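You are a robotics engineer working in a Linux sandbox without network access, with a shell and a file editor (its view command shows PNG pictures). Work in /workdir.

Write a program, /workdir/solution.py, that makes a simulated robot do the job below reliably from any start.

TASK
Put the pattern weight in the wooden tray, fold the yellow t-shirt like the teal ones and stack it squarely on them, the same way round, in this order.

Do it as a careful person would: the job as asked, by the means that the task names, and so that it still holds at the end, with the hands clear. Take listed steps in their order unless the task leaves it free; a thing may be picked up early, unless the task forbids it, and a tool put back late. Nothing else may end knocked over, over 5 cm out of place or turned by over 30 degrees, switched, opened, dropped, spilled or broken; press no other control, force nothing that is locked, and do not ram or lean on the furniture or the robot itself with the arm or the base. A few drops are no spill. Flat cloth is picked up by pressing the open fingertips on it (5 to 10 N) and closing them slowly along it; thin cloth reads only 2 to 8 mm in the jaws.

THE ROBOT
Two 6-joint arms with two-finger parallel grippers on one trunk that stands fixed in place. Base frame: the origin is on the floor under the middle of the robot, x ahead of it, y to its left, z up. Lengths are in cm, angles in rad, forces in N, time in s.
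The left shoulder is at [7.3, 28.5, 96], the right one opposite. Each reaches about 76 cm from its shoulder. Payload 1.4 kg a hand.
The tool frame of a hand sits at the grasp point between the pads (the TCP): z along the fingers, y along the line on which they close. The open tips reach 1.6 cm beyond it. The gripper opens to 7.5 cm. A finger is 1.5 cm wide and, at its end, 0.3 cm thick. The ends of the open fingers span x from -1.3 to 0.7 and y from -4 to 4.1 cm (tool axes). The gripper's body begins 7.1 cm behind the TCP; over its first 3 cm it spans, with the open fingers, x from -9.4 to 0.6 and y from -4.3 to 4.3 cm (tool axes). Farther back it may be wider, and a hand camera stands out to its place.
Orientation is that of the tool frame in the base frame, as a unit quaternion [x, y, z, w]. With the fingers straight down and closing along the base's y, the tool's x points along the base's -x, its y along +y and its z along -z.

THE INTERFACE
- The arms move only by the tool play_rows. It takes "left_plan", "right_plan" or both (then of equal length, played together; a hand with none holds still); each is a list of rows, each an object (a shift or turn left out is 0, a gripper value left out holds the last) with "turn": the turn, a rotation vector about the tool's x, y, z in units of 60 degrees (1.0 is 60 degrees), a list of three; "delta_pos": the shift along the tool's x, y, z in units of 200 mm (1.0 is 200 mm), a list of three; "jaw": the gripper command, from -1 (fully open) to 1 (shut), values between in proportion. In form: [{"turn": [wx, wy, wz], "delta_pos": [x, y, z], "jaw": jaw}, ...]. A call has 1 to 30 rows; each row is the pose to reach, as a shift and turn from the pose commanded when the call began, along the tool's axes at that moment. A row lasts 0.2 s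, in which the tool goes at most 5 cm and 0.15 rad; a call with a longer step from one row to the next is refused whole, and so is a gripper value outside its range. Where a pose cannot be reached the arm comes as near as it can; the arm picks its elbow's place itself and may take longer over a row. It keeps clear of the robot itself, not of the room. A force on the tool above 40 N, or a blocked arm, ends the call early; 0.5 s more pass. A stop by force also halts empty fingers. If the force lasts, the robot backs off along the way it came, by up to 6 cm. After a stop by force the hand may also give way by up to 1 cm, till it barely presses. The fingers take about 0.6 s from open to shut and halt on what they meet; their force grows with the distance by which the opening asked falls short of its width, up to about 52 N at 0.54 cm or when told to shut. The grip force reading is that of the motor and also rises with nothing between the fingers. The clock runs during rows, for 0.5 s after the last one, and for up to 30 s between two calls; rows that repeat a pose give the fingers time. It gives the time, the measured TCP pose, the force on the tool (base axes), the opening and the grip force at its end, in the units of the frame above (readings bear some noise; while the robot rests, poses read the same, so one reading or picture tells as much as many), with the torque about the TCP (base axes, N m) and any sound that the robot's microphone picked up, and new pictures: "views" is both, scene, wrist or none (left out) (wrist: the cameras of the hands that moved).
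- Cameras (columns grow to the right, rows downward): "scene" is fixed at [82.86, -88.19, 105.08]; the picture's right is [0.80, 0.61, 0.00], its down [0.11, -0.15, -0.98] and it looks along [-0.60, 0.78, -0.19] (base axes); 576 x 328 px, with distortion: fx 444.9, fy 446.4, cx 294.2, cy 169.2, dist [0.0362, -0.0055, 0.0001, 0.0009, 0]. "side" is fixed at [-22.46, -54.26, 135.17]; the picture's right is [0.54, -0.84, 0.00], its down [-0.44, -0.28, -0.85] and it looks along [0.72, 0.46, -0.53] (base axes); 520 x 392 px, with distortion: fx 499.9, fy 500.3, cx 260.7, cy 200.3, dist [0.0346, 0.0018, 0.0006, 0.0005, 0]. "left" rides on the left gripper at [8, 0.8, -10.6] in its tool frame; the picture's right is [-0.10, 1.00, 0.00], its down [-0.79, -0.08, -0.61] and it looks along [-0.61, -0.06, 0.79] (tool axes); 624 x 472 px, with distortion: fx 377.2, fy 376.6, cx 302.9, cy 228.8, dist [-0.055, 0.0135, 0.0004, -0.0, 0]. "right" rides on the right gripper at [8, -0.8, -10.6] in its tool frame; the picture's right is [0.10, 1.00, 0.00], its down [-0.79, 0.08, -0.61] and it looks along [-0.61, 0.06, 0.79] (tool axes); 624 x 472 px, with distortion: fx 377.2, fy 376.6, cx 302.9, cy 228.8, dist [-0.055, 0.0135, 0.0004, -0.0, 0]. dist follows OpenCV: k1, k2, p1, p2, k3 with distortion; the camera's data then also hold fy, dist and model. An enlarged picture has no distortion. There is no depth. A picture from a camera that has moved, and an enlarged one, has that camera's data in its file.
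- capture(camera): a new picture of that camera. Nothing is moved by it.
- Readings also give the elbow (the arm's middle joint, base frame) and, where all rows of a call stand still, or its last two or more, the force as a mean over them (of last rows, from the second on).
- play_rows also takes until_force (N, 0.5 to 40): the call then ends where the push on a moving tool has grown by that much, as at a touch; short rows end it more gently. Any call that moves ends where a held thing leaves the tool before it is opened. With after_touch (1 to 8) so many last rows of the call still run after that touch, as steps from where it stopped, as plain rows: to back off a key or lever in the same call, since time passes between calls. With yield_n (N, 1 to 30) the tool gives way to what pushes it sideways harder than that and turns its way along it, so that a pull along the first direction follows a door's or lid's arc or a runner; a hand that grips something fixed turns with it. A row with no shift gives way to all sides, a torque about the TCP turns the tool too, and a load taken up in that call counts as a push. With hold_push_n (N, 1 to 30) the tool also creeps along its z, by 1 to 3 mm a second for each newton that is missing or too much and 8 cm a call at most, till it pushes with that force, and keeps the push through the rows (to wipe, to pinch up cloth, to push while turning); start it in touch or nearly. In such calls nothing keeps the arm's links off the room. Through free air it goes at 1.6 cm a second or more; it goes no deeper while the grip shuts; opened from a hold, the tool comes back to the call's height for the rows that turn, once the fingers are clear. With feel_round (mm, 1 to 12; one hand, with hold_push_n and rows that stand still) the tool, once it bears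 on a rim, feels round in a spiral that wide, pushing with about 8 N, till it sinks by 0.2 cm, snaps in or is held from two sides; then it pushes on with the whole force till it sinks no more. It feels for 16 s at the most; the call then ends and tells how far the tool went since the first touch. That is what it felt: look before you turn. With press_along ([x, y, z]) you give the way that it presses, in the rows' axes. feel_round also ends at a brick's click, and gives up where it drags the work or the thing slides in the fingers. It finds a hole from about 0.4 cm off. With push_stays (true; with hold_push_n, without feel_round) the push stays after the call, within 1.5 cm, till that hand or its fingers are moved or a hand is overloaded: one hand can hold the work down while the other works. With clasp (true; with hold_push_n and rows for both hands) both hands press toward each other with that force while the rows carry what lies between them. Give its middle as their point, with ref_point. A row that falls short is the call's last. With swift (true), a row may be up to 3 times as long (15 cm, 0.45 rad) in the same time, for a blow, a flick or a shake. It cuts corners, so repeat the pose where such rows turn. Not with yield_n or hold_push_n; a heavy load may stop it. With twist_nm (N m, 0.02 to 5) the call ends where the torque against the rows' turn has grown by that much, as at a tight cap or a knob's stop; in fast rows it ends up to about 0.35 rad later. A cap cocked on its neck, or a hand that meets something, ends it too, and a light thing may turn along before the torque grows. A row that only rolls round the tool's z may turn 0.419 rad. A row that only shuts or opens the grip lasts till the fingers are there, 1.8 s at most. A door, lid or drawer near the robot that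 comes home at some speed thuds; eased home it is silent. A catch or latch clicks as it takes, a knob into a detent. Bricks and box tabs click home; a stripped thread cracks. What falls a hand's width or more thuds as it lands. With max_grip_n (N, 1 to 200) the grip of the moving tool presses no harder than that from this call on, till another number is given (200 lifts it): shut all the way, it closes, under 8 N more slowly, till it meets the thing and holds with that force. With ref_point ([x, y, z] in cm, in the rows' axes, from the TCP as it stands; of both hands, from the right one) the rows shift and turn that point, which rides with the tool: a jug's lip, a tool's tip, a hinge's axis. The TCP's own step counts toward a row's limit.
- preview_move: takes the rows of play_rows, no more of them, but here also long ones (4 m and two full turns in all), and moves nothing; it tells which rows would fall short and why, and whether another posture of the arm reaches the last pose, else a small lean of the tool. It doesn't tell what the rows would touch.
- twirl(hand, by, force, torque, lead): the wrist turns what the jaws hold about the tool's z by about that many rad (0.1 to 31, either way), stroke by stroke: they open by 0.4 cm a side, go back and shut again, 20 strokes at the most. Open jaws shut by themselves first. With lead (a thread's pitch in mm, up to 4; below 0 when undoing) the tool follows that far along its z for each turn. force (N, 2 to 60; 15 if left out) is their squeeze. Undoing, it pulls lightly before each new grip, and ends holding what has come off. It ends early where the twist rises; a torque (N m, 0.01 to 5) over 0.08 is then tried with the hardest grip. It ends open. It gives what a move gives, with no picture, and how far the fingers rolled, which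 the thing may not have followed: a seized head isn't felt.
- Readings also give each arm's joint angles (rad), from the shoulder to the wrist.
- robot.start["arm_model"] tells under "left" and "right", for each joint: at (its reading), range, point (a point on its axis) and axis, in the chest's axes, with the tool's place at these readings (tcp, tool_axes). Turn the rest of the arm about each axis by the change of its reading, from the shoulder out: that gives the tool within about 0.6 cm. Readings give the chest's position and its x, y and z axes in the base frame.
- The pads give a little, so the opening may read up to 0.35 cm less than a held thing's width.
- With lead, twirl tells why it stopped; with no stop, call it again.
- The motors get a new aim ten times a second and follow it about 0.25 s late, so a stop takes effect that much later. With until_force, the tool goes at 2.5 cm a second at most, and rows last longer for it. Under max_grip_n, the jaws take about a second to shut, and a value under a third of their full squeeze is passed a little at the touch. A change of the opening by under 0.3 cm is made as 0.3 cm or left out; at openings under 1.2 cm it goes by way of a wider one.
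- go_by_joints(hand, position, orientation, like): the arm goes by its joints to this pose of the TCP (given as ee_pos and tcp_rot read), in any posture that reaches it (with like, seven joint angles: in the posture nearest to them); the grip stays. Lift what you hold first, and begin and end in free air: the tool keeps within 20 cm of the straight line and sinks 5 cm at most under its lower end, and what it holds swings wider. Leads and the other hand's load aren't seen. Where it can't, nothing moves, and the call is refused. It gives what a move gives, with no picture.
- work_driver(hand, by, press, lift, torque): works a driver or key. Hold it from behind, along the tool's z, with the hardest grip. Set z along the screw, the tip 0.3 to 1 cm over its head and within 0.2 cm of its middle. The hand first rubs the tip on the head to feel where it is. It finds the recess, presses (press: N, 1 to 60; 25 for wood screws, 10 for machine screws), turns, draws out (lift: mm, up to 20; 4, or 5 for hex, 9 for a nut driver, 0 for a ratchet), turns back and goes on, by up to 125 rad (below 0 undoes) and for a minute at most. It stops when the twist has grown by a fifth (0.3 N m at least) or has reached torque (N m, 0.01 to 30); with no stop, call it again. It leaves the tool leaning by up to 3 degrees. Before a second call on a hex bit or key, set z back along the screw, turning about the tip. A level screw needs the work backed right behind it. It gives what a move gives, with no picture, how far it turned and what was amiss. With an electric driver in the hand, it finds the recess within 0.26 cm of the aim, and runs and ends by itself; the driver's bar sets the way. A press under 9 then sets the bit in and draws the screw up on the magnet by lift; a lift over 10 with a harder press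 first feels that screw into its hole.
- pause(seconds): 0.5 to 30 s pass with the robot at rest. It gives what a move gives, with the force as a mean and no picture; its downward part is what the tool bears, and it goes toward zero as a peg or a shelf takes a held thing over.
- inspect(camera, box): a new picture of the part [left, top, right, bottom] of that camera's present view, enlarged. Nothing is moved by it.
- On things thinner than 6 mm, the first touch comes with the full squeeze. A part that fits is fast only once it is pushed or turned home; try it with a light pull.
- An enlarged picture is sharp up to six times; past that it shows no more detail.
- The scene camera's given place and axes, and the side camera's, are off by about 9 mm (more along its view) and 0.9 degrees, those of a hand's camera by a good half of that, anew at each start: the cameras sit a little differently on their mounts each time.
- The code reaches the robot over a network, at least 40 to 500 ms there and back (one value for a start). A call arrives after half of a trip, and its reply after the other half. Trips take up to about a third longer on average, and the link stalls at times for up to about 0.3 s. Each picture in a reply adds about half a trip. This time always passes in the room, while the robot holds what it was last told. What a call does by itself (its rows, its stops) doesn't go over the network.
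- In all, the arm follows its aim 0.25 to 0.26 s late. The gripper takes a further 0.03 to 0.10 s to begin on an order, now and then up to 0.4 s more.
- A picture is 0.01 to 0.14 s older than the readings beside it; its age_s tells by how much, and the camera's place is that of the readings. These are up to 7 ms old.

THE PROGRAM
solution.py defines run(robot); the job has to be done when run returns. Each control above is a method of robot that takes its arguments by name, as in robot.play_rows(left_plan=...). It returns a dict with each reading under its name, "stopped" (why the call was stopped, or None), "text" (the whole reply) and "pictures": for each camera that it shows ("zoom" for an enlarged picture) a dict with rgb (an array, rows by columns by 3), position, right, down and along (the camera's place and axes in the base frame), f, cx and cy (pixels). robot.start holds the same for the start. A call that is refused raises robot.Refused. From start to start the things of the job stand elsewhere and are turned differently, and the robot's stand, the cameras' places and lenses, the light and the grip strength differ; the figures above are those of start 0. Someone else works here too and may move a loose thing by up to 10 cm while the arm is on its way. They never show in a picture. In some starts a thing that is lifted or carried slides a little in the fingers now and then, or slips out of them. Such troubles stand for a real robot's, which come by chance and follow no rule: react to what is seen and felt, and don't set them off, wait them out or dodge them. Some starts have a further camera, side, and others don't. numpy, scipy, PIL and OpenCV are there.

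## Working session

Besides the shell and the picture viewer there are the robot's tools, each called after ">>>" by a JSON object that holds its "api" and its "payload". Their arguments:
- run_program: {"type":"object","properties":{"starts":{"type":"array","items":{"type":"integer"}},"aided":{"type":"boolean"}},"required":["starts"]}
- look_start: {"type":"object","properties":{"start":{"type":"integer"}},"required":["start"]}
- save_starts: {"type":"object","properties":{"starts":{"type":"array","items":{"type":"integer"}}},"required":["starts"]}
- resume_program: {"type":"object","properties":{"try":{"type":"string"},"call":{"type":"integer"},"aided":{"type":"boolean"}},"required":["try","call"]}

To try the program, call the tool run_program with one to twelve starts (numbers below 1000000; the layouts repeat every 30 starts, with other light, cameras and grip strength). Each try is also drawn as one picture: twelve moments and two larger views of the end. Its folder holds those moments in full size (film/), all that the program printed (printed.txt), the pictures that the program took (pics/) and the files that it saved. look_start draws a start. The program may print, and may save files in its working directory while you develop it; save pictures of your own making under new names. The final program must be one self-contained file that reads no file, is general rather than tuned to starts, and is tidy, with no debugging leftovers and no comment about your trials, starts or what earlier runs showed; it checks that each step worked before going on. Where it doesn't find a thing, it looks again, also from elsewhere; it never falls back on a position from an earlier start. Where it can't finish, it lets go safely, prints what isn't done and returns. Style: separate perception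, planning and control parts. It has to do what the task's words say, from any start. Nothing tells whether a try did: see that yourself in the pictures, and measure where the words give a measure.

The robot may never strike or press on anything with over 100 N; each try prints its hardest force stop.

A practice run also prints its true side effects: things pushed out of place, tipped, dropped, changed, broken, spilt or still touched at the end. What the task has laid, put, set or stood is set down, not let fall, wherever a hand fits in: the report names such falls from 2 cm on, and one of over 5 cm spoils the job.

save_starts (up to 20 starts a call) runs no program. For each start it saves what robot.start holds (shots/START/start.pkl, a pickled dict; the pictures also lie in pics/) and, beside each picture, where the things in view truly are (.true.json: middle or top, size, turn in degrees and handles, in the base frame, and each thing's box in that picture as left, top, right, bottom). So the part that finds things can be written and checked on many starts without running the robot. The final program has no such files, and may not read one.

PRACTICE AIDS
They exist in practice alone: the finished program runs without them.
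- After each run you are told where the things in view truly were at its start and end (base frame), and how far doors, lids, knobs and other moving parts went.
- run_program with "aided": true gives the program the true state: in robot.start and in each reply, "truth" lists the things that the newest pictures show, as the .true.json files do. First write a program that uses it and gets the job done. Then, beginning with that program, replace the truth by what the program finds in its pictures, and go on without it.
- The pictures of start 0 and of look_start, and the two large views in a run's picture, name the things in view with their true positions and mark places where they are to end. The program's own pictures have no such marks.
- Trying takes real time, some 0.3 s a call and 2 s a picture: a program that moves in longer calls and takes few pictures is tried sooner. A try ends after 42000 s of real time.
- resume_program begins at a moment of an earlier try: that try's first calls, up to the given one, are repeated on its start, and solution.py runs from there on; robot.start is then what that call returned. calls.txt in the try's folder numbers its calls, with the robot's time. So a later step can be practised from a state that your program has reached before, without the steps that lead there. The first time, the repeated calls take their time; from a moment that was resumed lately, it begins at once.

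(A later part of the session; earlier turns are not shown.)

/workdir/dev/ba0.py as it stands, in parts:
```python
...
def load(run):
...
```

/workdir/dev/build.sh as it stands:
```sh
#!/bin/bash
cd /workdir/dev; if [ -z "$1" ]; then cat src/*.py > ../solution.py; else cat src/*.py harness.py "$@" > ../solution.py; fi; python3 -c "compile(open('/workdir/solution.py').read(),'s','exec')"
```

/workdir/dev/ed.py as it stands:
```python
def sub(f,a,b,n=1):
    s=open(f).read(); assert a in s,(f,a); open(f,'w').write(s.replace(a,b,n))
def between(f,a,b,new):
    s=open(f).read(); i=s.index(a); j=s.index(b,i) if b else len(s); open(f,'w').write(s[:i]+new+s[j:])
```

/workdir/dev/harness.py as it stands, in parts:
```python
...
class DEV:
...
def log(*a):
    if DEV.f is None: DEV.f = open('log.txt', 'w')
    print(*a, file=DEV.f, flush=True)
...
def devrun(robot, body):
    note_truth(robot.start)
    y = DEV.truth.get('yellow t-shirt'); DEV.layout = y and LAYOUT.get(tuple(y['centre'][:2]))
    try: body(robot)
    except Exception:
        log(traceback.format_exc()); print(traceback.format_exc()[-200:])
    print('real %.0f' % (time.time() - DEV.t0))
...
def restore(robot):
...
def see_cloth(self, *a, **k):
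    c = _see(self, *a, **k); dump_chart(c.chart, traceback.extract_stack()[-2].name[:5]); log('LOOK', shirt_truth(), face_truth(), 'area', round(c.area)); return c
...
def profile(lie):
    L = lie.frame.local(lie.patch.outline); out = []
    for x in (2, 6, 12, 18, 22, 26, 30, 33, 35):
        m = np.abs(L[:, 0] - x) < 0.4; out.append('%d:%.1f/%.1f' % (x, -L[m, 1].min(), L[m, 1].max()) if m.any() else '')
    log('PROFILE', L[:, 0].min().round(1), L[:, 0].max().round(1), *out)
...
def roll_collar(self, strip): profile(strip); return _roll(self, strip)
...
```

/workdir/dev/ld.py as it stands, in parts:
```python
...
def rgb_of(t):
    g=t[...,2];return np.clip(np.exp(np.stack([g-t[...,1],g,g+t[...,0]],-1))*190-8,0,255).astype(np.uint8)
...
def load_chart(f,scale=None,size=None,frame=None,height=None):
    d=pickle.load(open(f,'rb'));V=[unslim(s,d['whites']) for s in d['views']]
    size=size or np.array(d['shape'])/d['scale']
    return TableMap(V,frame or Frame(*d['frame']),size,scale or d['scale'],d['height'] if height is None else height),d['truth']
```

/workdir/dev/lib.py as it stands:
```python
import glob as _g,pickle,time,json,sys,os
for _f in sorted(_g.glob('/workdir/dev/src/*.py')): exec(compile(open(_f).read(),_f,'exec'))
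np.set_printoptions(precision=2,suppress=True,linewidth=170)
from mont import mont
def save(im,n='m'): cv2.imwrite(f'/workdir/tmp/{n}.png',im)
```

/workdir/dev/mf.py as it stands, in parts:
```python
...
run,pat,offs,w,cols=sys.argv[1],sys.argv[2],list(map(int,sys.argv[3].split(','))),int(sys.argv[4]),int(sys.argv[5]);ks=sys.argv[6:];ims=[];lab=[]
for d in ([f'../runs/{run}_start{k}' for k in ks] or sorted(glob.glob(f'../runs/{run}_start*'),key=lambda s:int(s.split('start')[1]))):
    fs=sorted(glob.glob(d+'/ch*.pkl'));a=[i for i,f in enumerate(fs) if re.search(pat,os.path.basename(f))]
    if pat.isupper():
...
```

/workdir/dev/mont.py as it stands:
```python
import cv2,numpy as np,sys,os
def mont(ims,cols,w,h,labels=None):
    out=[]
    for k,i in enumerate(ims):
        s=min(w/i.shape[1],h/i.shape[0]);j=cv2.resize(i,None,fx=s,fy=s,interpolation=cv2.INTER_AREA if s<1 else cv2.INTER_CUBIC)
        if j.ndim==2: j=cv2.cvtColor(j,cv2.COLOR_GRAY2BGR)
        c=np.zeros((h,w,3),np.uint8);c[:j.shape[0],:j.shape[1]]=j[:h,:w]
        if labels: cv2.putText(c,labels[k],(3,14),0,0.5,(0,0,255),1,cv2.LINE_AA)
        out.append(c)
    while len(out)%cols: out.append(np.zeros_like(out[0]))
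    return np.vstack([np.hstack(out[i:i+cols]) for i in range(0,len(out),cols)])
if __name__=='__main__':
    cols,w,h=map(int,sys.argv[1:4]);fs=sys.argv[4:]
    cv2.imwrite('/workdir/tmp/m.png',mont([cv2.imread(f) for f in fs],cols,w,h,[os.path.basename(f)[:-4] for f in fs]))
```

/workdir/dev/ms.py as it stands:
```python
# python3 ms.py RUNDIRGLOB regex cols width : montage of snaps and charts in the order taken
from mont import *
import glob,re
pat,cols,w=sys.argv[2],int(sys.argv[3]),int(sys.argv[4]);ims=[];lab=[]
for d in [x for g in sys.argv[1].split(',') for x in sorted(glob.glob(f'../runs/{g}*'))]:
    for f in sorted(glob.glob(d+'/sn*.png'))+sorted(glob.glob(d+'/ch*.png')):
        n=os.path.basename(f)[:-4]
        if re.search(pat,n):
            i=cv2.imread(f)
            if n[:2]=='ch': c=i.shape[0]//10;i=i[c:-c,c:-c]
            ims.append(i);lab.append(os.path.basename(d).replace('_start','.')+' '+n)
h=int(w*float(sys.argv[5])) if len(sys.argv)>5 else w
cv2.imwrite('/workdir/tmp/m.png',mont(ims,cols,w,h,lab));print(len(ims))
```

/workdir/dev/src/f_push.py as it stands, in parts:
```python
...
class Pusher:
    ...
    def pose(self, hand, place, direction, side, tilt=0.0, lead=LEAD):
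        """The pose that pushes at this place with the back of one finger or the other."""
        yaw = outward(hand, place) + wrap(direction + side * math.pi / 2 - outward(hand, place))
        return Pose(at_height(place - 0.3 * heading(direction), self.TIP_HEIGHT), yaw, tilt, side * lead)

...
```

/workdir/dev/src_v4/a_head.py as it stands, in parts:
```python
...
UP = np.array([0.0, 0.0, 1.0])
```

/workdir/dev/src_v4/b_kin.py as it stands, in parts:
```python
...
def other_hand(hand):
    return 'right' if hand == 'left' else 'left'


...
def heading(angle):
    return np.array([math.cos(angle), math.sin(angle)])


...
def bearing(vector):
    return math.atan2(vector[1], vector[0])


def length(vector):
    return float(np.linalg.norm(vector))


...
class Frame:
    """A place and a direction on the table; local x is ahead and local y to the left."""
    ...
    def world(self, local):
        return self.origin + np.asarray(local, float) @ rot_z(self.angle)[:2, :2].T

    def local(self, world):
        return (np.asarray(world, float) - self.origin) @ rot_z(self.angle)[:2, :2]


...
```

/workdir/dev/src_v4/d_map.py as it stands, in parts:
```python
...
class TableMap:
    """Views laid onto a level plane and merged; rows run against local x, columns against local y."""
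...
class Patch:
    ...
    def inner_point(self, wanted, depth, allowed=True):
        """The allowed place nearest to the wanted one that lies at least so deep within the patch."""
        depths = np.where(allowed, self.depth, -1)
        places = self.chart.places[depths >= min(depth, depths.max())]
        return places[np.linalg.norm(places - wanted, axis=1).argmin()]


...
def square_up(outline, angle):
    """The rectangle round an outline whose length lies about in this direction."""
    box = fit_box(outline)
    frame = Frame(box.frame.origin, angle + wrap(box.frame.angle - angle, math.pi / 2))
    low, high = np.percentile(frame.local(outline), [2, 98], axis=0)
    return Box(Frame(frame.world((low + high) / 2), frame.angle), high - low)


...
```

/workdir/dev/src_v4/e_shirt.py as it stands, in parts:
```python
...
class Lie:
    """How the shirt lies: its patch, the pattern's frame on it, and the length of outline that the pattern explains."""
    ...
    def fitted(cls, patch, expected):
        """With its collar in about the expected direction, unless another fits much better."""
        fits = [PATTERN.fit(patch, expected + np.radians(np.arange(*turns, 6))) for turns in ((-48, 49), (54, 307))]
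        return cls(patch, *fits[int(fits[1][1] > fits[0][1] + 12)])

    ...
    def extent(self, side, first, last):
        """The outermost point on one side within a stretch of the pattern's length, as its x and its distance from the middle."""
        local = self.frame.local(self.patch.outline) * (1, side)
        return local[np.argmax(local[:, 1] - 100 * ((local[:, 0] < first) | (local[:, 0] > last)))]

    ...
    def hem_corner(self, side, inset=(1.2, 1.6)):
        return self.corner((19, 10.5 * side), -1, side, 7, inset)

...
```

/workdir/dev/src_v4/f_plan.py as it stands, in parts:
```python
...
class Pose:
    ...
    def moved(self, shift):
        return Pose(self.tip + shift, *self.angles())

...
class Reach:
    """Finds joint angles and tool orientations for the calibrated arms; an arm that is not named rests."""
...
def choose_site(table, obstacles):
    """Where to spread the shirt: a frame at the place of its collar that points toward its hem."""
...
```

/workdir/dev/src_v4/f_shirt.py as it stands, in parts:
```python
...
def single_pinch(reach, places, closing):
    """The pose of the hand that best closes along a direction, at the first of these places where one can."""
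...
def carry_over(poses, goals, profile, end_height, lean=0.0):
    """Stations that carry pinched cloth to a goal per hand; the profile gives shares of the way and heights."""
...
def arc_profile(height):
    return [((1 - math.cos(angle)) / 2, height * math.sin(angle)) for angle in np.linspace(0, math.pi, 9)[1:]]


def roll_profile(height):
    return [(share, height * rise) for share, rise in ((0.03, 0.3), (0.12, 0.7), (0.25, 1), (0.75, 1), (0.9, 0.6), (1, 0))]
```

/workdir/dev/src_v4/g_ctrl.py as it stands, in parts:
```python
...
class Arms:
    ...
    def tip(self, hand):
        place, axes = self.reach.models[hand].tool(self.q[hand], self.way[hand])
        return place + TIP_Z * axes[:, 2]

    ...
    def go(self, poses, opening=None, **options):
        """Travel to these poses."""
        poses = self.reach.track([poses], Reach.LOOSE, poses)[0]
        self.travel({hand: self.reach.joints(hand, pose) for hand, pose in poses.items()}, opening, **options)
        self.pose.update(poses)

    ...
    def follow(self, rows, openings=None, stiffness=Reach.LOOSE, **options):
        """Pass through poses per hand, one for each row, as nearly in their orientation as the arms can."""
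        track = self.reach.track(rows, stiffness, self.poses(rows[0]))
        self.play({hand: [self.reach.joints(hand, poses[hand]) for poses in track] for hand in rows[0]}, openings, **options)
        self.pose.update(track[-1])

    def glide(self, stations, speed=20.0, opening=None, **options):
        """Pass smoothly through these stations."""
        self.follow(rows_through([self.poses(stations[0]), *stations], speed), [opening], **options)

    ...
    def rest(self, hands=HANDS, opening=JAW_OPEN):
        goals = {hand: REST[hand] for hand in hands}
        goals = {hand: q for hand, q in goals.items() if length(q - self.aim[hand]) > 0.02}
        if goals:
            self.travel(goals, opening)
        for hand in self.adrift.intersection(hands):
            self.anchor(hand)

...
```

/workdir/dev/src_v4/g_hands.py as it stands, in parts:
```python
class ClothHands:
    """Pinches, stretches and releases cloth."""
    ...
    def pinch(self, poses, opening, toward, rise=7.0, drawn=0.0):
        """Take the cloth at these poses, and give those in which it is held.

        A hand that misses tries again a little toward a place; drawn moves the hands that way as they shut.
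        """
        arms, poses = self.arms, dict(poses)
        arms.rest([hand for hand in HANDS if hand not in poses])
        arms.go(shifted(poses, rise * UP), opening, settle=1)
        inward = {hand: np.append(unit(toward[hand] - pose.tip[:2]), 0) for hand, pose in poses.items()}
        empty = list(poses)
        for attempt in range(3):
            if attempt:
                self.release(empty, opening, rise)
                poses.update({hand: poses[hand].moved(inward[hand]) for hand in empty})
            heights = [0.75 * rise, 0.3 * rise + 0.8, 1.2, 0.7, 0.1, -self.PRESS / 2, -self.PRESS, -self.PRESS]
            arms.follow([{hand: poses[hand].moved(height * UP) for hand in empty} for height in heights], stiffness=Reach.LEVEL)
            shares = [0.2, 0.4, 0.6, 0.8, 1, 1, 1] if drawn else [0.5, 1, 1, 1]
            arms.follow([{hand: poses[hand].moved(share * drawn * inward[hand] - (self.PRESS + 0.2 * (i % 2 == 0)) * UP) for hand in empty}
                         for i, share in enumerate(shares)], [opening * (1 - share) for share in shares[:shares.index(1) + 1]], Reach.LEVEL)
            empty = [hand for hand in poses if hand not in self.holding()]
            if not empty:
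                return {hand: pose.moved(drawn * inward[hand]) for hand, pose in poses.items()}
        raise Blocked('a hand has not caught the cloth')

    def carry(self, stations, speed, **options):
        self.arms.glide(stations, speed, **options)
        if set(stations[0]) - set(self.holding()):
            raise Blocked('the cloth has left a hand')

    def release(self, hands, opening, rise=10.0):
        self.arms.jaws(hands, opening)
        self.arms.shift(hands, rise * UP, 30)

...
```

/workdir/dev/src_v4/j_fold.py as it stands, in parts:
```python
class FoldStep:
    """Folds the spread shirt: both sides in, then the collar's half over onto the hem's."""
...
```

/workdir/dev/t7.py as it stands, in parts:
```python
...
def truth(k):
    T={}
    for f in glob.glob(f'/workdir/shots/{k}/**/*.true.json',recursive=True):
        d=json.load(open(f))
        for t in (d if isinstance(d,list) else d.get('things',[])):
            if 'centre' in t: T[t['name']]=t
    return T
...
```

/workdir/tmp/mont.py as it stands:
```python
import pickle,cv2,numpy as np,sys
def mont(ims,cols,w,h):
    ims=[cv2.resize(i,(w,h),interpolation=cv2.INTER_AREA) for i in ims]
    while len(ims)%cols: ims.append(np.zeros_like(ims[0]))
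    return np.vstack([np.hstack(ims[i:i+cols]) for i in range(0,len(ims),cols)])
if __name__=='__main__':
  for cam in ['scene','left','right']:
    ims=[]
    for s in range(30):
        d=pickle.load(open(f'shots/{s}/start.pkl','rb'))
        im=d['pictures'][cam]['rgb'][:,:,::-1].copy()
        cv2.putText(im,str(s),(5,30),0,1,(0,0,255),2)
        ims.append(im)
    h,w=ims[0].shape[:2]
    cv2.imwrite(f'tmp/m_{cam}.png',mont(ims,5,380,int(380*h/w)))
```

```bash
cd /workdir/dev; python3 ms.py 029 "sn|ch02" 5 320 0.58; grep -E "pinch/follow|carry|PINCH|jaws" ../runs/029*/log.txt | cut -c1-120
```

```text
11
PINCH {'r': (array([ 60.3, -13. ]), array([10, 19,  0]))}
10 t278 +2.2 R438 pinch/pinch/follow |r [ 60.4 -12.7  -0.5] e[0.1 0.4 0.5] F[-2  0  7] w4.00 
11 t280 +2.0 R447 pinch/pinch/follow |r [ 60.7 -11.4  -0.4] e[ 0.5 -0.4  0.8] F[ 0 -1  2] w0.33 
12 t282 +1.7 R457 carry/glide/follow |r [60.8 -9.1  4.5] e[ 0.6 -0.3  0.8] F[5 2 0] w0.33 
13 t284 +2.0 R468 carry/glide/follow |r [60.1 -2.7  0.6] e[ 0.1 -0.6 -0.2] F[-5 -2  2] w0.33 
14 t285 +1.5 R479 body/jaws |r [60.1 -2.7  0.6] e[ 0.1 -0.6 -0.2] F[1 0 0] w2.02 
PINCH {'l': (array([60. , 11.1]), array([-11,  20,   0]))}
18 t294 +2.2 R494 pinch/pinch/follow |l [60.2 11.1 -0.2] e[0.2 0.1 0.8] F[ 5 -2  6] w3.95 
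19 t296 +2.0 R503 pinch/pinch/follow |l [60.7  9.2 -0.1] e[0.7 0.2 1.1] F[ 5 -2  6] w0.30 
20 t298 +1.6 R511 carry/glide/follow |l [60.1  7.3  3.3] e[ 0.2  0.3 -0.4] F[ 4 -1 -2] w0.30 
21 t300 +1.9 R521 carry/glide/follow |l [60.   1.   1.6] e[0.3 0.1 0.8] F[-5  3  1] w0.30 
22 t301 +1.1 R526 body/jaws |l [59.9  0.9  1.5] e[ 0.2 -0.   0.7] F[-3  0  2] w2.00 
```

View /workdir/tmp/m.png

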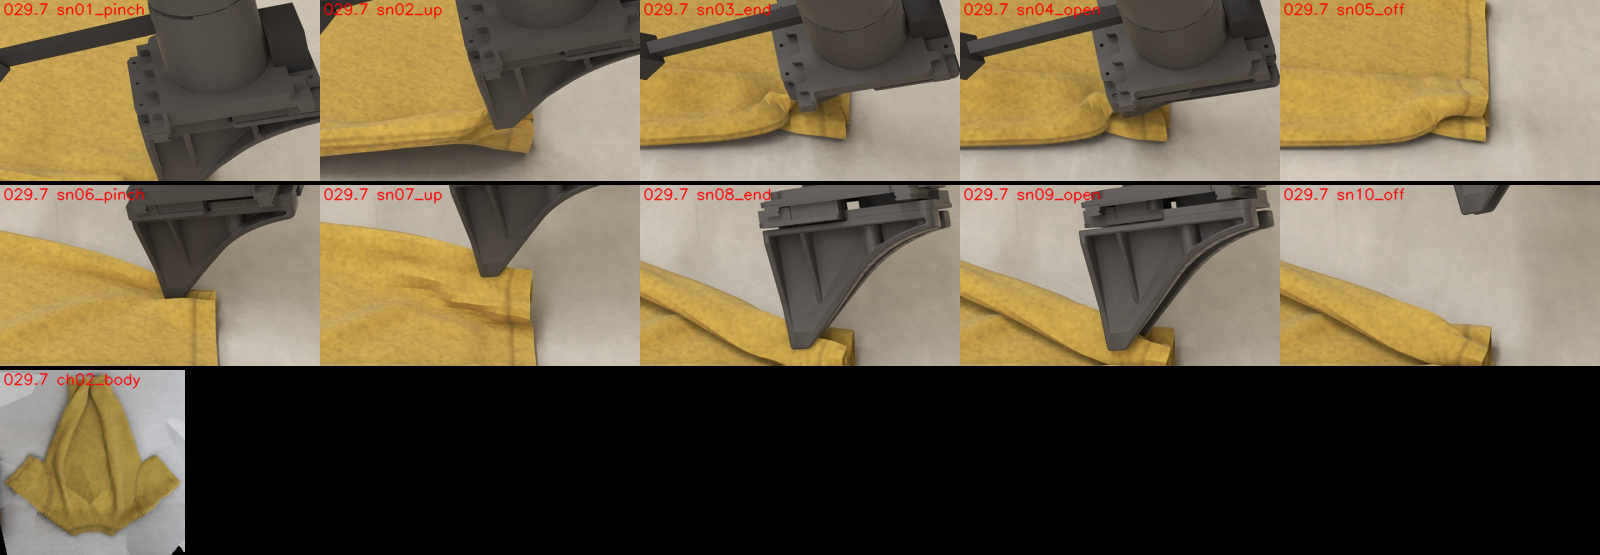

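```bash
cd /workdir/dev; cat ld.py | head -30; cat > t21.py <<'EOF'
from ld import *
ims=[];lab=[]
for k in (7,16,21,25,14,0):
    f=glob.glob(f'../runs/028_start{k}/ch*tuck*.pkl')[0];ch=load_chart(f)
    ch=ch[0] if isinstance(ch,tuple) else ch
    c=TableMap(ch.views,ch.frame,(46,26),12,1.5);ims.append(rgb_of(c.tones) if 'rgb_of' in globals() else None);lab.append(str(k))
    t=pickle.load(open(f,'rb'))['truth']['yellow t-shirt'];print(k,t['own_corners'][:2],t['neck'])
cv2.imwrite('/workdir/tmp/m.png',np.hstack(ims))
EOF
python3 t21.py; grep -A22 "MARK flat" ../runs/028_start21/log.txt | grep -E "pinch/follow|carry|PINCH|jaws" | cut -c1-120
```

```text
from lib import *
import glob
def rgb_of(t):
    g=t[...,2];return np.clip(np.exp(np.stack([g-t[...,1],g,g+t[...,0]],-1))*190-8,0,255).astype(np.uint8)
def poly(im,ch,P,col,closed=True,k=1): cv2.polylines(im,[np.round(ch.cells(P)[:,::-1]*k).astype(np.int32)],closed,col,1,cv2.LINE_AA)
def unslim(s,whites=None):
    v=View.__new__(View);v.__dict__.update(s);v.rgb=cv2.imdecode(s['jpg'],1)
    if s['free'] is not None: v.free=np.unpackbits(s['free'])[:v.rgb.shape[0]*v.rgb.shape[1]].reshape(v.rgb.shape[:2])>0
    if whites: v.tones=log_tones(v.rgb)-whites[v.hand]
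    return v
def load_chart(f,scale=None,size=None,frame=None,height=None):
    d=pickle.load(open(f,'rb'));V=[unslim(s,d['whites']) for s in d['views']]
    size=size or np.array(d['shape'])/d['scale']
    return TableMap(V,frame or Frame(*d['frame']),size,scale or d['scale'],d['height'] if height is None else height),d['truth']
7 [[62.0, 5.8, 75.6], [62.0, -4.4, 75.3]] [25.9, -0.4, 74.2]
16 [[69.3, 5.6, 77.1], [67.8, -5.2, 74.8]] [32.4, 0.1, 74.2]
21 [[64.9, 8.4, 74.7], [62.2, -3.6, 76.3]] [26.9, 0.6, 74.3]
25 [[64.4, 0.8, 75.8], [64.5, -11.8, 74.1]] [29.1, -2.5, 74.2]
14 [[65.6, -5.1, 76.1], [66.9, -8.5, 75.1]] [30.7, -3.5, 74.2]
0 [[69.4, -7.6, 76.3], [69.9, -12.9, 74.9]] [34.4, -16.5, 74.2]
PINCH {'r': (array([ 59.9, -12.3]), array([10, 18,  0]))}
213 t582 +2.3 R2899 pinch/pinch/follow |r [ 60.1 -12.3  -0.2] e[0.2 0.  0.8] F[-5 -2  5] w3.99 
214 t584 +2.1 R2915 pinch/pinch/follow |r [ 60.5 -10.6  -0.1] e[ 0.6 -0.2  1.1] F[-6 -3  2] w0.33 
215 t586 +2.3 R2936 carry/glide/follow |r [60.  -1.9  1.2] e[ 0.4 -0.3  0.4] F[-2 -2  1] w0.33 
216 t592 +5.7 R2971 fold_hem_corner/release/jaws |r [60.1 -1.7  1.1] e[ 0.5 -0.1  0.3] F[3 1 1] w2.05 
PINCH {'l': (array([60.4, 12.6]), array([-10,  19,   0]))}
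220 t601 +2.3 R2994 pinch/pinch/follow |l [60.5 12.7 -0.4] e[0.1 0.2 0.6] F[-6  2  4] w3.99 
221 t603 +2.1 R3010 pinch/pinch/follow |l [60.5 11.  -0.4] e[0.2 0.5 0.8] F[-8  3  2] w0.20 
222 t606 +2.4 R3030 carry/glide/follow |l [60.6  1.6  1.7] e[0.5 0.3 0.9] F[-1  1  1] w0.20 
223 t607 +1.5 R3036 fold_hem_corner/release/jaws |l [60.6  1.7  1.5] e[0.5 0.3 0.7] F[-3  1  0] w1.98 
PINCH {'l': (array([37.1, 17.5]), array([0, 0, 0]))}
226 t613 +2.3 R3050 pinch/pinch/follow |l [37.3 17.5 -0.3] e[0.2 0.  0.7] F[ 0 -1  5] w3.00 
227 t614 +1.5 R3059 pinch/pinch/follow |l [37.3 17.4 -0.3] e[ 0.2 -0.1  0.7] F[-1  0  5] w0.26 
228 t618 +3.0 R3076 carry/glide/follow |l [35.2 -0.1  1.3] e[0.1 0.2 0.3] F[1 0 2] w0.26 
229 t619 +1.1 R3082 fold_edge/release/jaws |l [35.1 -0.2  1.4] e[0.  0.  0.4] F[0 0 2] w1.95 
```

View /workdir/tmp/m.png

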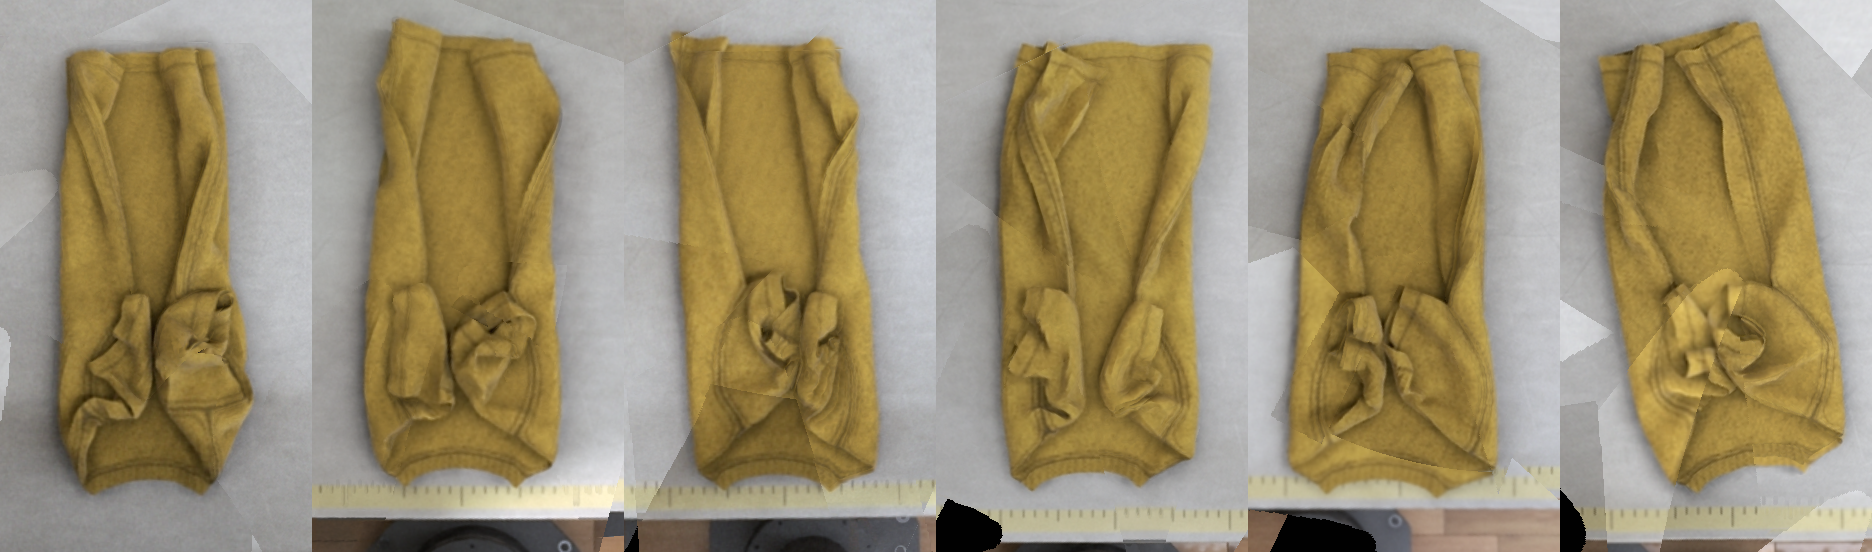

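```bash
cd /workdir/dev; ls -la --time-style=+%d-%H:%M l?.py x?.py lab?.py e?.py p?.py | awk '{print $5,$6,$7}' | sort -k2 | tr '\n' ';'; echo; cat x5.py | head -50; ls ../runs | tr '\n' ' ' | sed 's/_start/./g' | cut -c1-1500
```

```text
1958 02-16:27 e1.py;1785 02-16:45 e2.py;4346 02-16:55 e3.py;1670 02-17:16 e4.py;163 02-17:27 x1.py;6163 02-17:31 x2.py;1177 02-19:08 x3.py;534 02-19:09 p1.py;897 02-21:03 ld.py;459 02-21:03 p2.py;227 02-21:06 ed.py;1185 02-21:18 x5.py;12797 02-21:37 x4.py;3081 02-22:07 x6.py;15620 02-22:29 x7.py;12684 03-01:47 lab0.py;977 03-02:48 l1.py;805 03-03:01 l2.py;326 03-03:12 l3.py;8306 03-03:12 lab1.py;
LEAST_GAP = -20
def body(robot):
    arms = Arms(robot); arms.rest(); R = arms.reach
    for (x, tilt, splay, lean) in [(50, 0.2, 0, 0), (50, 0.2, 0.3, 0), (50, 0.2, -0.3, 0), (50, 0.2, 0, 0.2), (50, 0.2, 0.3, 0.2), (33, 0.0, 0, 0), (33, 0.0, 0.3, 0), (33, 0.0, 0, 0.2), (33, 0.0, -0.3, 0), (58, 0.5, 0.3, 0), (58, 0.5, 0, 0), (45, 0.1, 0.7, 0), (45, 0.1, 1.4, 0), (45, 0.1, -1.0, 0)]:
        def pose(h, d): return Pose(at_height((x, SIDE[h] * d / 2), 14), -SIDE[h] * splay, tilt, SIDE[h] * lean)
        try:
            arms.rest(); arms.go({h: pose(h, 28) for h in HANDS}, 3.5, settle=1)
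            for d in np.arange(22, 3, -1.0):
                arms.slide({h: pose(h, d) for h in HANDS})
                if length(arms.tip('left') - arms.tip('right')) > d + 2: raise Blocked('lags')
            log('RES', (x, tilt, splay, lean), 'none')
        except Blocked as e:
            log('RES', (x, tilt, splay, lean), d, 'meas %.1f' % length(arms.tip('left') - arms.tip('right')), 'model %.1f' % arm_gap(*(R.eased(h, pose(h, d)) for h in HANDS)), e)
            try: arms.slide({h: pose(h, 28) for h in HANDS})
            except Blocked: pass
def run(robot): devrun(robot, body)
004.10 005.11 005.14 005.19 006.10 006.19 006.20 006.24 006.7 006.9 007.0 007.1 007.17 007.18 007.23 007.27 007.28 007.29 007.4 007.6 007.7 007.9 008.10 008.11 008.15 008.19 008.2 008.20 008.21 008.24 008.25 008.6 008.7 008.9 009.9 010.7 011.9 012.9 013.9 014.10 014.11 014.14 014.15 014.16 014.19 014.21 014.24 014.25 014.26 014.6 014.7 015.10 015.11 015.14 015.15 015.16 015.19 015.21 015.24 015.25 015.26 015.6 015.7 016.0 016.11 016.14 016.16 016.19 016.25 016.26 016.7 017.10 017.11 017.14 017.15 017.16 017.19 017.21 017.24 017.25 017.26 017.6 017.7 018.25 019.25 020.25 021.25 022.25 023.25 024.25 025.25 026.10 026.11 026.14 026.15 026.16 026.19 026.21 026.24 026.25 026.26 026.6 026.7 027.0 027.1 027.18 027.25 027.26 027.8 028.0 028.1 028.10 028.11 028.14 028.16 028.19 028.21 028.25 028.26 028.6 028.7 029.7 
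```

```bash
cd /workdir/dev; cat > y4.py <<'EOF'
def flat(robot):
    b = restore(robot); b.site = choose_site(b.table, [b.tray, b.pile])
    lie = Lie.fitted(b.see_cloth(b.site.world((19, 0)), 26, 5), b.site.angle + math.pi)
    return b, lie
def wrist(hand, tag):
    rgb = DEV.bench.arms.reply['pictures'][hand]['rgb']; DEV.ns = getattr(DEV, 'ns', 0) + 1
    cv2.imwrite(f'sn{DEV.ns:02d}_{tag}.png', rgb[90:340, 150:460, ::-1])
EOF
cat > y5.py <<'EOF'
def body(robot):
    b, lie = flat(robot); arms = b.arms; H = ClothHands(arms)
    V = [(4, 1.0, 2.0, 0), (3, 0.3, 0, 0), (2, 0.4, 0, 0), (2, 0.0, 0, 0), (2.5, 0, 1.5, 0.5), (4, -0.8, 2.0, 0), (2.5, 0, 1.5, 0.25), (2.5, 0, 1.5, 0.75)]
    for i, (opening, inset, drawn, lean) in enumerate(V):
        side = (1, -1)[i % 2]
        if i and i % 2 == 0: lie = Lie(b.see_cloth(b.site.world((19, 0)), 26, 4), lie.frame)
        corner = lie.hem_corner(side, (1.1, inset))
        poses = single_pinch(b.reach, [corner], bearing(lie.across)); hand, = poses; p = poses[hand]
        inward = np.append(-side * lie.across, 0); sgn = np.sign(inward[:2] @ heading(p.yaw + math.pi / 2))
        p.lean += sgn * lean
        arms.rest([other_hand(hand)]); arms.go({hand: p.moved(7 * UP)}, opening, settle=1, views='wrist')
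        k = int(np.argmin([length(np.array(c[:2]) - corner) for c in DEV.truth['yellow t-shirt']['own_corners'][:2]])); c0 = np.array(DEV.truth['yellow t-shirt']['own_corners'][k])
        up = opening / 2 * math.sin(lean)
        arms.follow([{hand: p.moved((h + up) * UP)} for h in (5, 2.9, 1.2, 0.7, 0.1, -0.5, -1, -1)], stiffness=Reach.LEVEL, views='wrist'); wrist(hand, f'{i}a')
        shares = [0.2, 0.4, 0.6, 0.8, 1, 1, 1]
        arms.follow([{hand: p.moved(s * drawn * inward - (1 - up * (1 - s)) * UP)} for s in shares], [opening * (1 - s) for s in shares[:5]], Reach.LEVEL, views='wrist'); wrist(hand, f'{i}b')
        t1 = arms.tip(hand); c1 = np.array(DEV.truth['yellow t-shirt']['own_corners'][k]); w = arms.opening(hand)
        q = p.moved(drawn * inward)
        try: arms.glide([{hand: q.moved(3 * UP + 1.0 * inward)}], 14, views='wrist')
        except Blocked: pass
        if arms.reply['pictures']: wrist(hand, f'{i}c')
        t2 = arms.tip(hand); c2 = np.array(DEV.truth['yellow t-shirt']['own_corners'][k])
        print(i, V[i], 'w', w, arms.opening(hand), 'corner in %.1f up %.1f' % ((c1 - c0) @ inward, c1[2] - c0[2]), 'lifted: tip %.1f corner %.1f' % (t2[2] - t1[2], c2[2] - 74))
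        arms.glide([{hand: p.moved(1.5 * UP - 0.2 * inward)}, {hand: p.moved(0.2 * UP - 0.6 * inward)}], 14); H.release([hand], 2.0, 7)
def run(robot): devrun(robot, body)
EOF
./build.sh st/028_7.py y4.py y5.py
```

```text
(no output)
```

>>> {"api": "resume_program", "payload": {"try": "028_start7", "call": 101, "aided": true}}

```text
start 7: the program ran to its end; ended at 439 s after 83 calls; force stops 0; side effects: none; picture: runs/030_start7/film.png
truly, at the start (base frame, cm): pattern weight middle [27.9, -25.6, 75.8], turned -132.0 degrees; wooden tray top [35.0, 27.5, 74.5], turned 90.0 degrees; yellow t-shirt middle [35.6, -0.3, 76.4], its own corners (two of the hem, then the upper outer ends) [[33.2, 1.1, 74.2], [27.7, 3.8, 74.3], [29.3, 5.3, 74.4], [42.5, -2.6, 74.1]], the middle of its top edge [32.0, 11.1, 74.2], 26% lying open; wooden tray middle [35.0, 27.5, 75.1], turned -90.0 degrees; folded teal t-shirt middle [37.3, -49.0, 77.0], turned -53.0 degrees; folded teal t-shirt middle [37.2, -48.8, 75.0], turned -56.0 degrees
truly, at the end (base frame, cm): pattern weight middle [34.2, 27.3, 76.3], turned -48.0 degrees; wooden tray top [35.0, 27.5, 74.5], turned 90.0 degrees; yellow t-shirt middle [45.4, -2.7, 74.4], its own corners (two of the hem, then the upper outer ends) [[67.1, 8.7, 74.2], [63.4, -19.3, 74.2], [34.4, -21.9, 74.3], [37.9, 19.7, 74.3]], the middle of its top edge [28.3, -0.3, 74.2], 96% lying open; beeswax middle [69.0, 32.0, 75.1], turned 90.0 degrees; folded teal t-shirt middle [37.3, -49.0, 77.0], turned -53.0 degrees; folded teal t-shirt middle [37.2, -48.8, 75.0], turned -56.0 degrees; wooden tray middle [35.0, 27.5, 75.1], turned -90.0 degrees
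0 (4, 1.0, 2.0, 0) w 0.33 0.33 corner in 2.0 up 0.1 lifted: tip 3.6 corner 3.7
1 (3, 0.3, 0, 0) w 0.0 0.0 corner in -0.9 up 0.1 lifted: tip 2.2 corner 0.5
2 (2, 0.4, 0, 0) w 0.2 0.2 corner in -0.4 up 0.6 lifted: tip 3.2 corner 2.7
3 (2, 0.0, 0, 0) w 0.0 0.0 corner in -0.5 up -0.4 lifted: tip 2.6 corner 0.4
4 (2.5, 0, 1.5, 0.5) w 0.17 0.17 corner in -0.1 up 0.3 lifted: tip 2.5 corner 2.3
5 (4, -0.8, 2.0, 0) w 0.0 0.0 corner in -0.2 up -0.4 lifted: tip 1.6 corner 0.2
6 (2.5, 0, 1.5, 0.25) w 0.17 0.17 corner in 1.2 up -0.1 lifted: tip 2.6 corner 2.5
7 (2.5, 0, 1.5, 0.75) w 0.0 0.0 corner in 0.1 up -0.1 lifted: tip 3.1 corner 0.2
real 355
```

```bash
cd /workdir/dev; python3 ms.py 030 "sn" 6 270 0.8
```

```text
24
```

View /workdir/tmp/m.png

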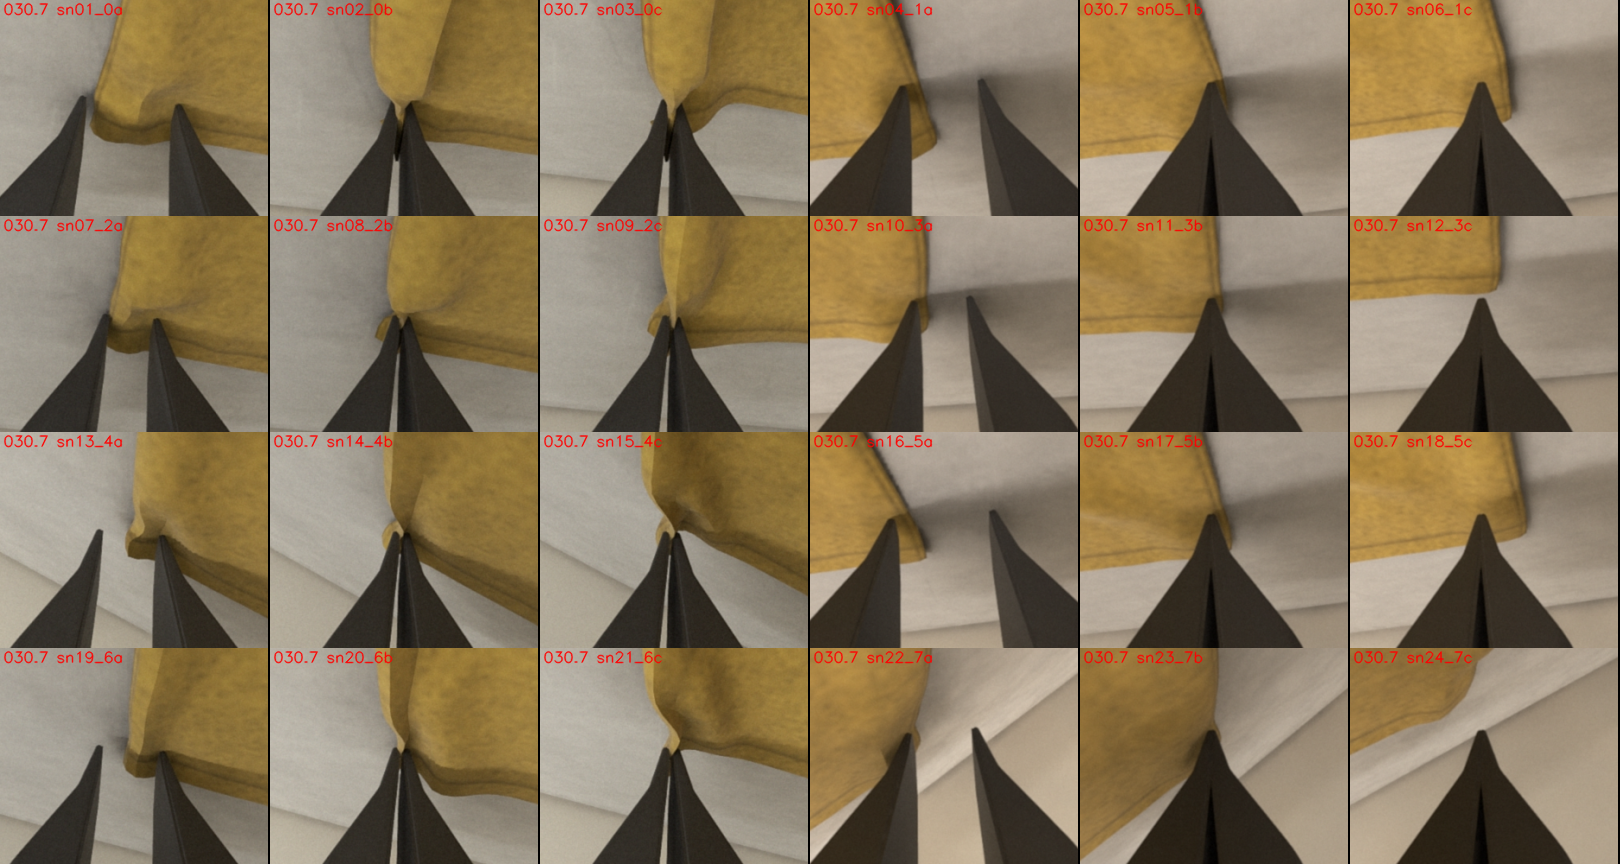

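```bash
cd /workdir/dev; grep -E "body/follow" ../runs/030*/log.txt | cut -d'|' -f2 | cut -c1-120; cd ../runs; for s in 0 1 6 7 10 11 14 16 19 21 25 26; do echo -n "$s: "; grep -A45 "MARK flat" 028_start$s/log.txt | grep -E "pinch/follow" | sed 's/.*|\(.\).*F\[.* \(-\?[0-9]*\)\] w/\1\2:/' | tr '\n' ' '; echo; done
```

```text
r [ 60.1 -12.7  -0.5] e[-0.2  0.3  0.5] F[-1 -1  4] w4.00 
r [ 60.8 -11.6  -0.4] e[ 0.5 -0.6  0.6] F[-5 -2  1] w0.33 
l [60.1 11.8 -0.1] e[0.  0.1 0.9] F[-9  3  4] w3.00 
l [60.3 11.6 -0.2] e[ 0.3 -0.1  0.8] F[0 1 4] w0.00 
r [ 60.9 -15.   -0.5] e[-0.   0.3  0.5] F[-3 -1  4] w1.98 
r [ 61.  -14.9  -0.5] e[0.1 0.5 0.5] F[-1  0  5] w0.20 
l [63.1 11.4 -0.2] e[0.5 0.  0.8] F[ 5 -1  6] w2.05 
l [63.3 11.2 -0. ] e[ 0.7 -0.2  1. ] F[-8  3  2] w0.00 
r [ 61.1 -16.4   0.3] e[0.2 0.2 0.7] F[1 1 2] w2.50 
r [ 61.5 -15.8  -0. ] e[ 0.5 -0.8  1. ] F[-7 -4  3] w0.17 
l [63.  11.6 -0.1] e[ 0.3 -0.2  0.9] F[ 4 -2  5] w3.98 
l [63.3 10.1  0. ] e[0.7 0.3 1. ] F[-8  4  1] w0.00 
r [ 61.9 -16.9  -0. ] e[0.3 0.1 0.7] F[-10  -4   4] w2.52 
r [ 62.3 -15.9   0. ] e[ 0.6 -0.3  1. ] F[-3 -2  2] w0.17 
l [64.  10.5  1. ] e[0.3 0.1 1.1] F[-7  4  2] w2.50 
l [64.2  9.   0.1] e[0.5 0.1 1.1] F[-4  3  2] w0.00 
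0: r4:3.99  r4:0.21  l4:3.99  l4:0.27  l5:2.97  l4:0.24  r6:3.03  r6:0.24  r15:3.03 g3  r11:0.42 g3  
1: r4:4.00  r4:0.34  l5:3.96  l5:0.27  l8:2.96  l6:0.38  r7:3.02  r8:0.18  r14:2.96 g3  r9:0.36 g2  
6: r4:3.99  r2:0.34  l4:3.99  l3:0.27  l5:2.96  l5:0.27  r5:3.00  r5:0.23  r12:3.04 g1  r7:0.42 g1  
7: r4:4.00  r2:0.30  l7:3.95  l5:0.28  l7:2.98  l6:0.35  r7:3.00  r6:0.23  r10:2.95 g2  r5:0.25 g2  
10: r7:4.00  r4:0.32  l3:4.00  l4:0.30  l8:2.97  l6:0.27  r9:3.00  r8:0.24  r13:3.00 g3  r7:0.38 g3  
11: r8:4.00  r4:0.30  l5:4.00  l3:0.30  l5:3.00  l4:0.19  r8:3.05  r8:0.30  r12:2.97 g1  r9:0.38 g1  
14: r3:3.97  r2:0.29  l3:4.00  l2:0.22  l6:3.01  l6:0.26  r6:2.94  r4:0.29  r12:3.01 g2  r8:0.38 g2  
16: r5:3.99  r3:0.32  l5:3.99  l5:0.21  l7:3.01  l8:0.32  r8:3.04  r6:0.24  r12:3.04 g4  r8:0.28 g4  
19: r3:3.95  r3:0.36  l7:3.99  l3:0.25  l8:2.94  l6:0.29  r8:2.94  r7:0.36  r16:3.00 g3  r11:0.19 g2  
21: r5:3.99  r2:0.33  l4:3.99  l2:0.20  l5:3.00  l5:0.26  r8:2.94  r4:0.30  r13:3.00 g2  r6:0.36 g1  
25: r5:4.00  r2:0.29  l4:3.98  l4:0.30  l6:3.01  l5:0.00  l6:2.99  l6:0.21  r7:3.04  r6:0.18  r13:2.96 g2  
26: r2:4.00  r1:0.36  l3:3.96  l1:0.32  l6:3.01  l4:0.18  r6:3.02  r6:0.34  r12:3.01 g3  r10:0.29 g2  
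```

```bash
cd /workdir/dev; cat > t22.py <<'EOF'
from ld import *
run=sys.argv[1]
for d in sorted(glob.glob(f'../runs/{run}_start*'),key=lambda s:int(s.split('start')[1])):
    L=open(d+'/log.txt').read()
    if '\nPACKET' not in L: continue
    fs=sorted(glob.glob(d+'/ch*.pkl'));a=L[:L.index('\nPACKET')].count('\nCHART')
    if a>=len(fs): continue
    T=pickle.load(open(fs[a],'rb'))['truth'];p=T['folded teal t-shirt'];y=T['yellow t-shirt'];F=Frame(np.array(p['centre'][:2]),math.radians(p['yaw']+90))
    print(d[-2:],'c',F.local(np.array(y['centre'][:2])),'neck',F.local(np.array(y['neck'][:2])),'corners',*F.local(np.array(y['corners'])[:,:2]),'hem',*F.local(np.array(y['own_corners'])[:2,:2]))
EOF
python3 t22.py 028; grep -A9 "^PACKET" ../runs/028_start{6,19}/log.txt -h | grep -E "pinch/follow|carry|PINCH|jaws|PACKET" | cut -c1-220
```

```text
t0 c [-1.51  0.6 ] neck [7.35 0.61] corners [-9.33  9.66] [-10.43  -7.55] [ 7.32 -8.96] [ 7.79 10.2 ] hem [ 7.38 10.69] [ 7.   -3.81]
t1 c [-6.66  9.56] neck [ 1.26 11.96] corners [-15.42  15.62] [-13.2    0.55] [4.13 6.69] [ 2.82 16.01] hem [ 2.82 16.01] [ 0.73 11.21]
t6 c [-2.26 -0.95] neck [ 5.78 -1.93] corners [-9.9  -9.36] [ 4.62 -8.58] [8.55 7.37] [-9.49  7.43] hem [7.87 4.08] [ 7.71 -3.49]
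t7 c [ 0.5  -0.11] neck [8.95 2.64] corners [-8.43 -7.35] [  7.42 -10.53] [10.27  9.72] [-8.17  7.74] hem [ 9.58 10.13] [  7.52 -10.13]
10 c [0.39 0.08] neck [9.2  0.01] corners [-6.89 -8.01] [10.44 -6.78] [8.28 9.12] [-8.19  8.69] hem [5.84 1.86] [ 9.53 -6.36]
11 c [-0.98 -0.45] neck [ 7.83 -0.43] corners [-8.04  8.66] [-10.36  -7.27] [ 6.94 -8.59] [6.63 9.88] hem [ 5.19 -3.05] [ 4.22 -7.25]
16 c [1.82 0.11] neck [8.67 2.  ] corners [-6.41 -6.92] [12.08 -6.55] [12.52  6.69] [-6.83  7.35] hem [12.52  6.69] [11.44 -5.98]
19 c [1.96 0.03] neck [10.07 -0.55] corners [-6.29  7.44] [-6.71 -6.67] [12.59 -5.72] [12.95  5.22] hem [12.34  2.38] [11.47 -2.35]
21 c [ 1.59 -1.19] neck [10.58 -2.27] corners [-5.76 -9.42] [10.94 -8.76] [9.86 9.51] [-7.05  7.63] hem [9.43 9.98] [10.45 -7.59]
25 c [2.64 1.69] neck [9.64 3.93] corners [-5.71 -5.93] [ 10.59 -10.85] [13.14  7.92] [-6.11  8.41] hem [12.5   6.44] [  9.96 -10.62]
PACKET [58.  -0.9] -6 [18.4 18.1] PILE [37.7  1.6] -11 [18.7 17. ] t(39.6 1.5 -11) 0(40.1 1.8 -14)
PINCH {'l': (array([51.5,  6.4]), array([-4,  6,  2])), 'r': (array([50.2, -6.8]), array([-4, 31, -2]))}
201 t526 +2.4 R2572 pinch/pinch/follow |l [51.8  6.   0.4] e[ 0.3 -0.3  1.4] F[ 2 -1  5] w3.50 |r [50.9 -6.4  0.5] e[0.7 0.3 1.5] F[-3 -2  7] w3.50 g3 
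202 t527 +1.8 R2633 pinch/pinch/follow |l [52.   5.5  0.6] e[ 0.6 -0.9  1.6] F[-6  1  4] w0.80 |r [51.3 -5.7  0.7] e[1.1 1.1 1.7] F[0 1 3] w0.72 g3 
203 t532 +4.5 R2757 carry/glide/follow |l [31.7  8.8  5.1] e[ 0.2 -0.8  0.3] F[ 4 -3  1] w0.72 |r [29.8 -2.4  5.3] e[0.9 1.  0.5] F[-2 -1  2] w0.72 g2 
204 t538 +5.7 R2878 draw_on/release/jaws |l [31.3  9.   4.9] e[-0.1 -0.6  0.1] F[ 2 -3  0] w2.55 |r [29.6 -2.7  5.1] e[0.7 0.6 0.3] F[-1 -2  2] w2.51 g2 
PACKET [56.1 -2.3] 12 [18.2 16.6] PILE [35.8 -6.9] 15 [18.7 16.8] t(36.3 -7.4 15) 0(36.8 -6.5 12)
PINCH {'l': (array([47.8,  2.6]), array([20, -8,  5])), 'r': (array([ 50.6, -10.3]), array([ 7, 35, -5]))}
280 t701 +2.3 R3186 pinch/pinch/follow |l [47.9  2.4  0.5] e[ 0.2 -0.3  1.5] F[-2  0  4] w3.51 |r [ 51.4 -10.3   0.2] e[0.8 0.  1.2] F[-1  0  7] w3.51 g5 
281 t703 +1.5 R3200 pinch/pinch/follow |l [48.3  1.7  0.7] e[ 0.5 -0.9  1.7] F[-4  2  4] w0.40 |r [51.5 -9.9  0.2] e[0.9 0.4 1.2] F[-1  0  4] w0.21 g4 
282 t707 +4.2 R3243 carry/glide/follow |l [27.4 -3.   5.3] e[ 0.6 -0.6  0.5] F[3 0 4] w0.38 |r [ 30.4 -14.8   4.8] e[0.2 0.3 0. ] F[-4 -1  1] w0.21 g3 
283 t709 +1.9 R3264 draw_on/release/jaws |l [27.5 -3.   5.4] e[ 0.7 -0.6  0.6] F[0 0 0] w2.48 |r [ 30.3 -14.9   4.8] e[ 0.1  0.2 -0. ] F[-2 -2  1] w2.52 g4  left hand out of reach, approached as far as the arm can: row 1
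```

```bash
cd /workdir/dev; python3 - <<'EOF'
from ed import *
f='src/g_hands.py'
sub(f,"""        for attempt in range(3):
            if attempt:
                self.release(empty, opening, rise)
                poses.update({hand: poses[hand].moved(inward[hand]) for hand in empty})""","""        for attempt in range(5):
            if attempt:
                self.release(empty, opening, rise)
                poses.update({hand: poses[hand].moved(opening / 5 * inward[hand]) for hand in empty})""")
EOF
cat > y5.py <<'EOF'
def edge_fold(self, lie, side, places, goal_of, profile, lean=0.6):
    poses = single_pinch(self.reach, places, bearing(lie.across))
    inward = {hand: pose.tip[:2] - side * lie.across for hand, pose in poses.items()}
    poses = self.hands.pinch(poses, 2.6, inward, drawn=1.0)
    goals = {hand: goal_of(lie.frame.local(pose.tip[:2])) for hand, pose in poses.items()}
    self.hands.carry(carry_over(poses, goals, profile, 0.8, lean), 14, settle=1)
    self.hands.release(list(poses), 1.6)
def body(robot):
    b, lie = flat(robot); S = FoldStep(b)
    for side in (1, -1):
        x, y = lie.extent(side, 22, 31)
        place = lie.patch.inner_point(lie.frame.world((x, side * y)), 0.7); x, y = lie.frame.local(place) * (1, side)
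        edge_fold(S, lie, side, [place], lambda p: lie.frame.world((x, side * (18.5 - y))), arc_profile(0.76 * (y - 9)))
    lie = Lie(b.see_cloth(lie.frame.world((19, 0)), 21, 3, 1.0), lie.frame); profile(lie)
    for side in (-1, 1):
        corner = lie.hem_corner(side, (1.3, 0.4))
        edge_fold(S, lie, side, [corner + back * lie.along for back in range(8)], lambda p: lie.frame.world((p[0], 2.5 * side)), roll_profile(3.5))
    lie = Lie(b.see_cloth(lie.frame.world((19, 0)), 21, 3, 1.0), lie.frame); profile(lie); log('MARK strip', DEV.n)
    S.roll_collar(lie); p = square_up(b.see_cloth(lie.frame.world((7, 0)), 13, 3, 1.5).outline, lie.frame.angle - math.pi); log('PACKET', p)
def run(robot): devrun(robot, body)
EOF
./build.sh st/028_7.py y4.py y5.py; cat > lab.sh <<'EOF'
#!/bin/bash
# lab.sh RUN [cols w]
cd /workdir/dev; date; python3 mt.py $1 . ${2:-4} ${3:-380}; grep -hE "^(LOOK|PROFILE|PACKET|BLOCKED|MARK|PLAN|PILE|STACK|Trace)" ../runs/$1*/log.txt | sed 's/array//g; s/np.float64//g' | cut -c1-200; grep -h "pinch/follow" ../runs/$1*/log.txt | grep -oE "\|[lr] | w0\.[0-9]*" | tr -d '\n' | sed 's/|[lr] |/|/g'; echo
EOF
chmod +x lab.sh
```

```text
(no output)
```

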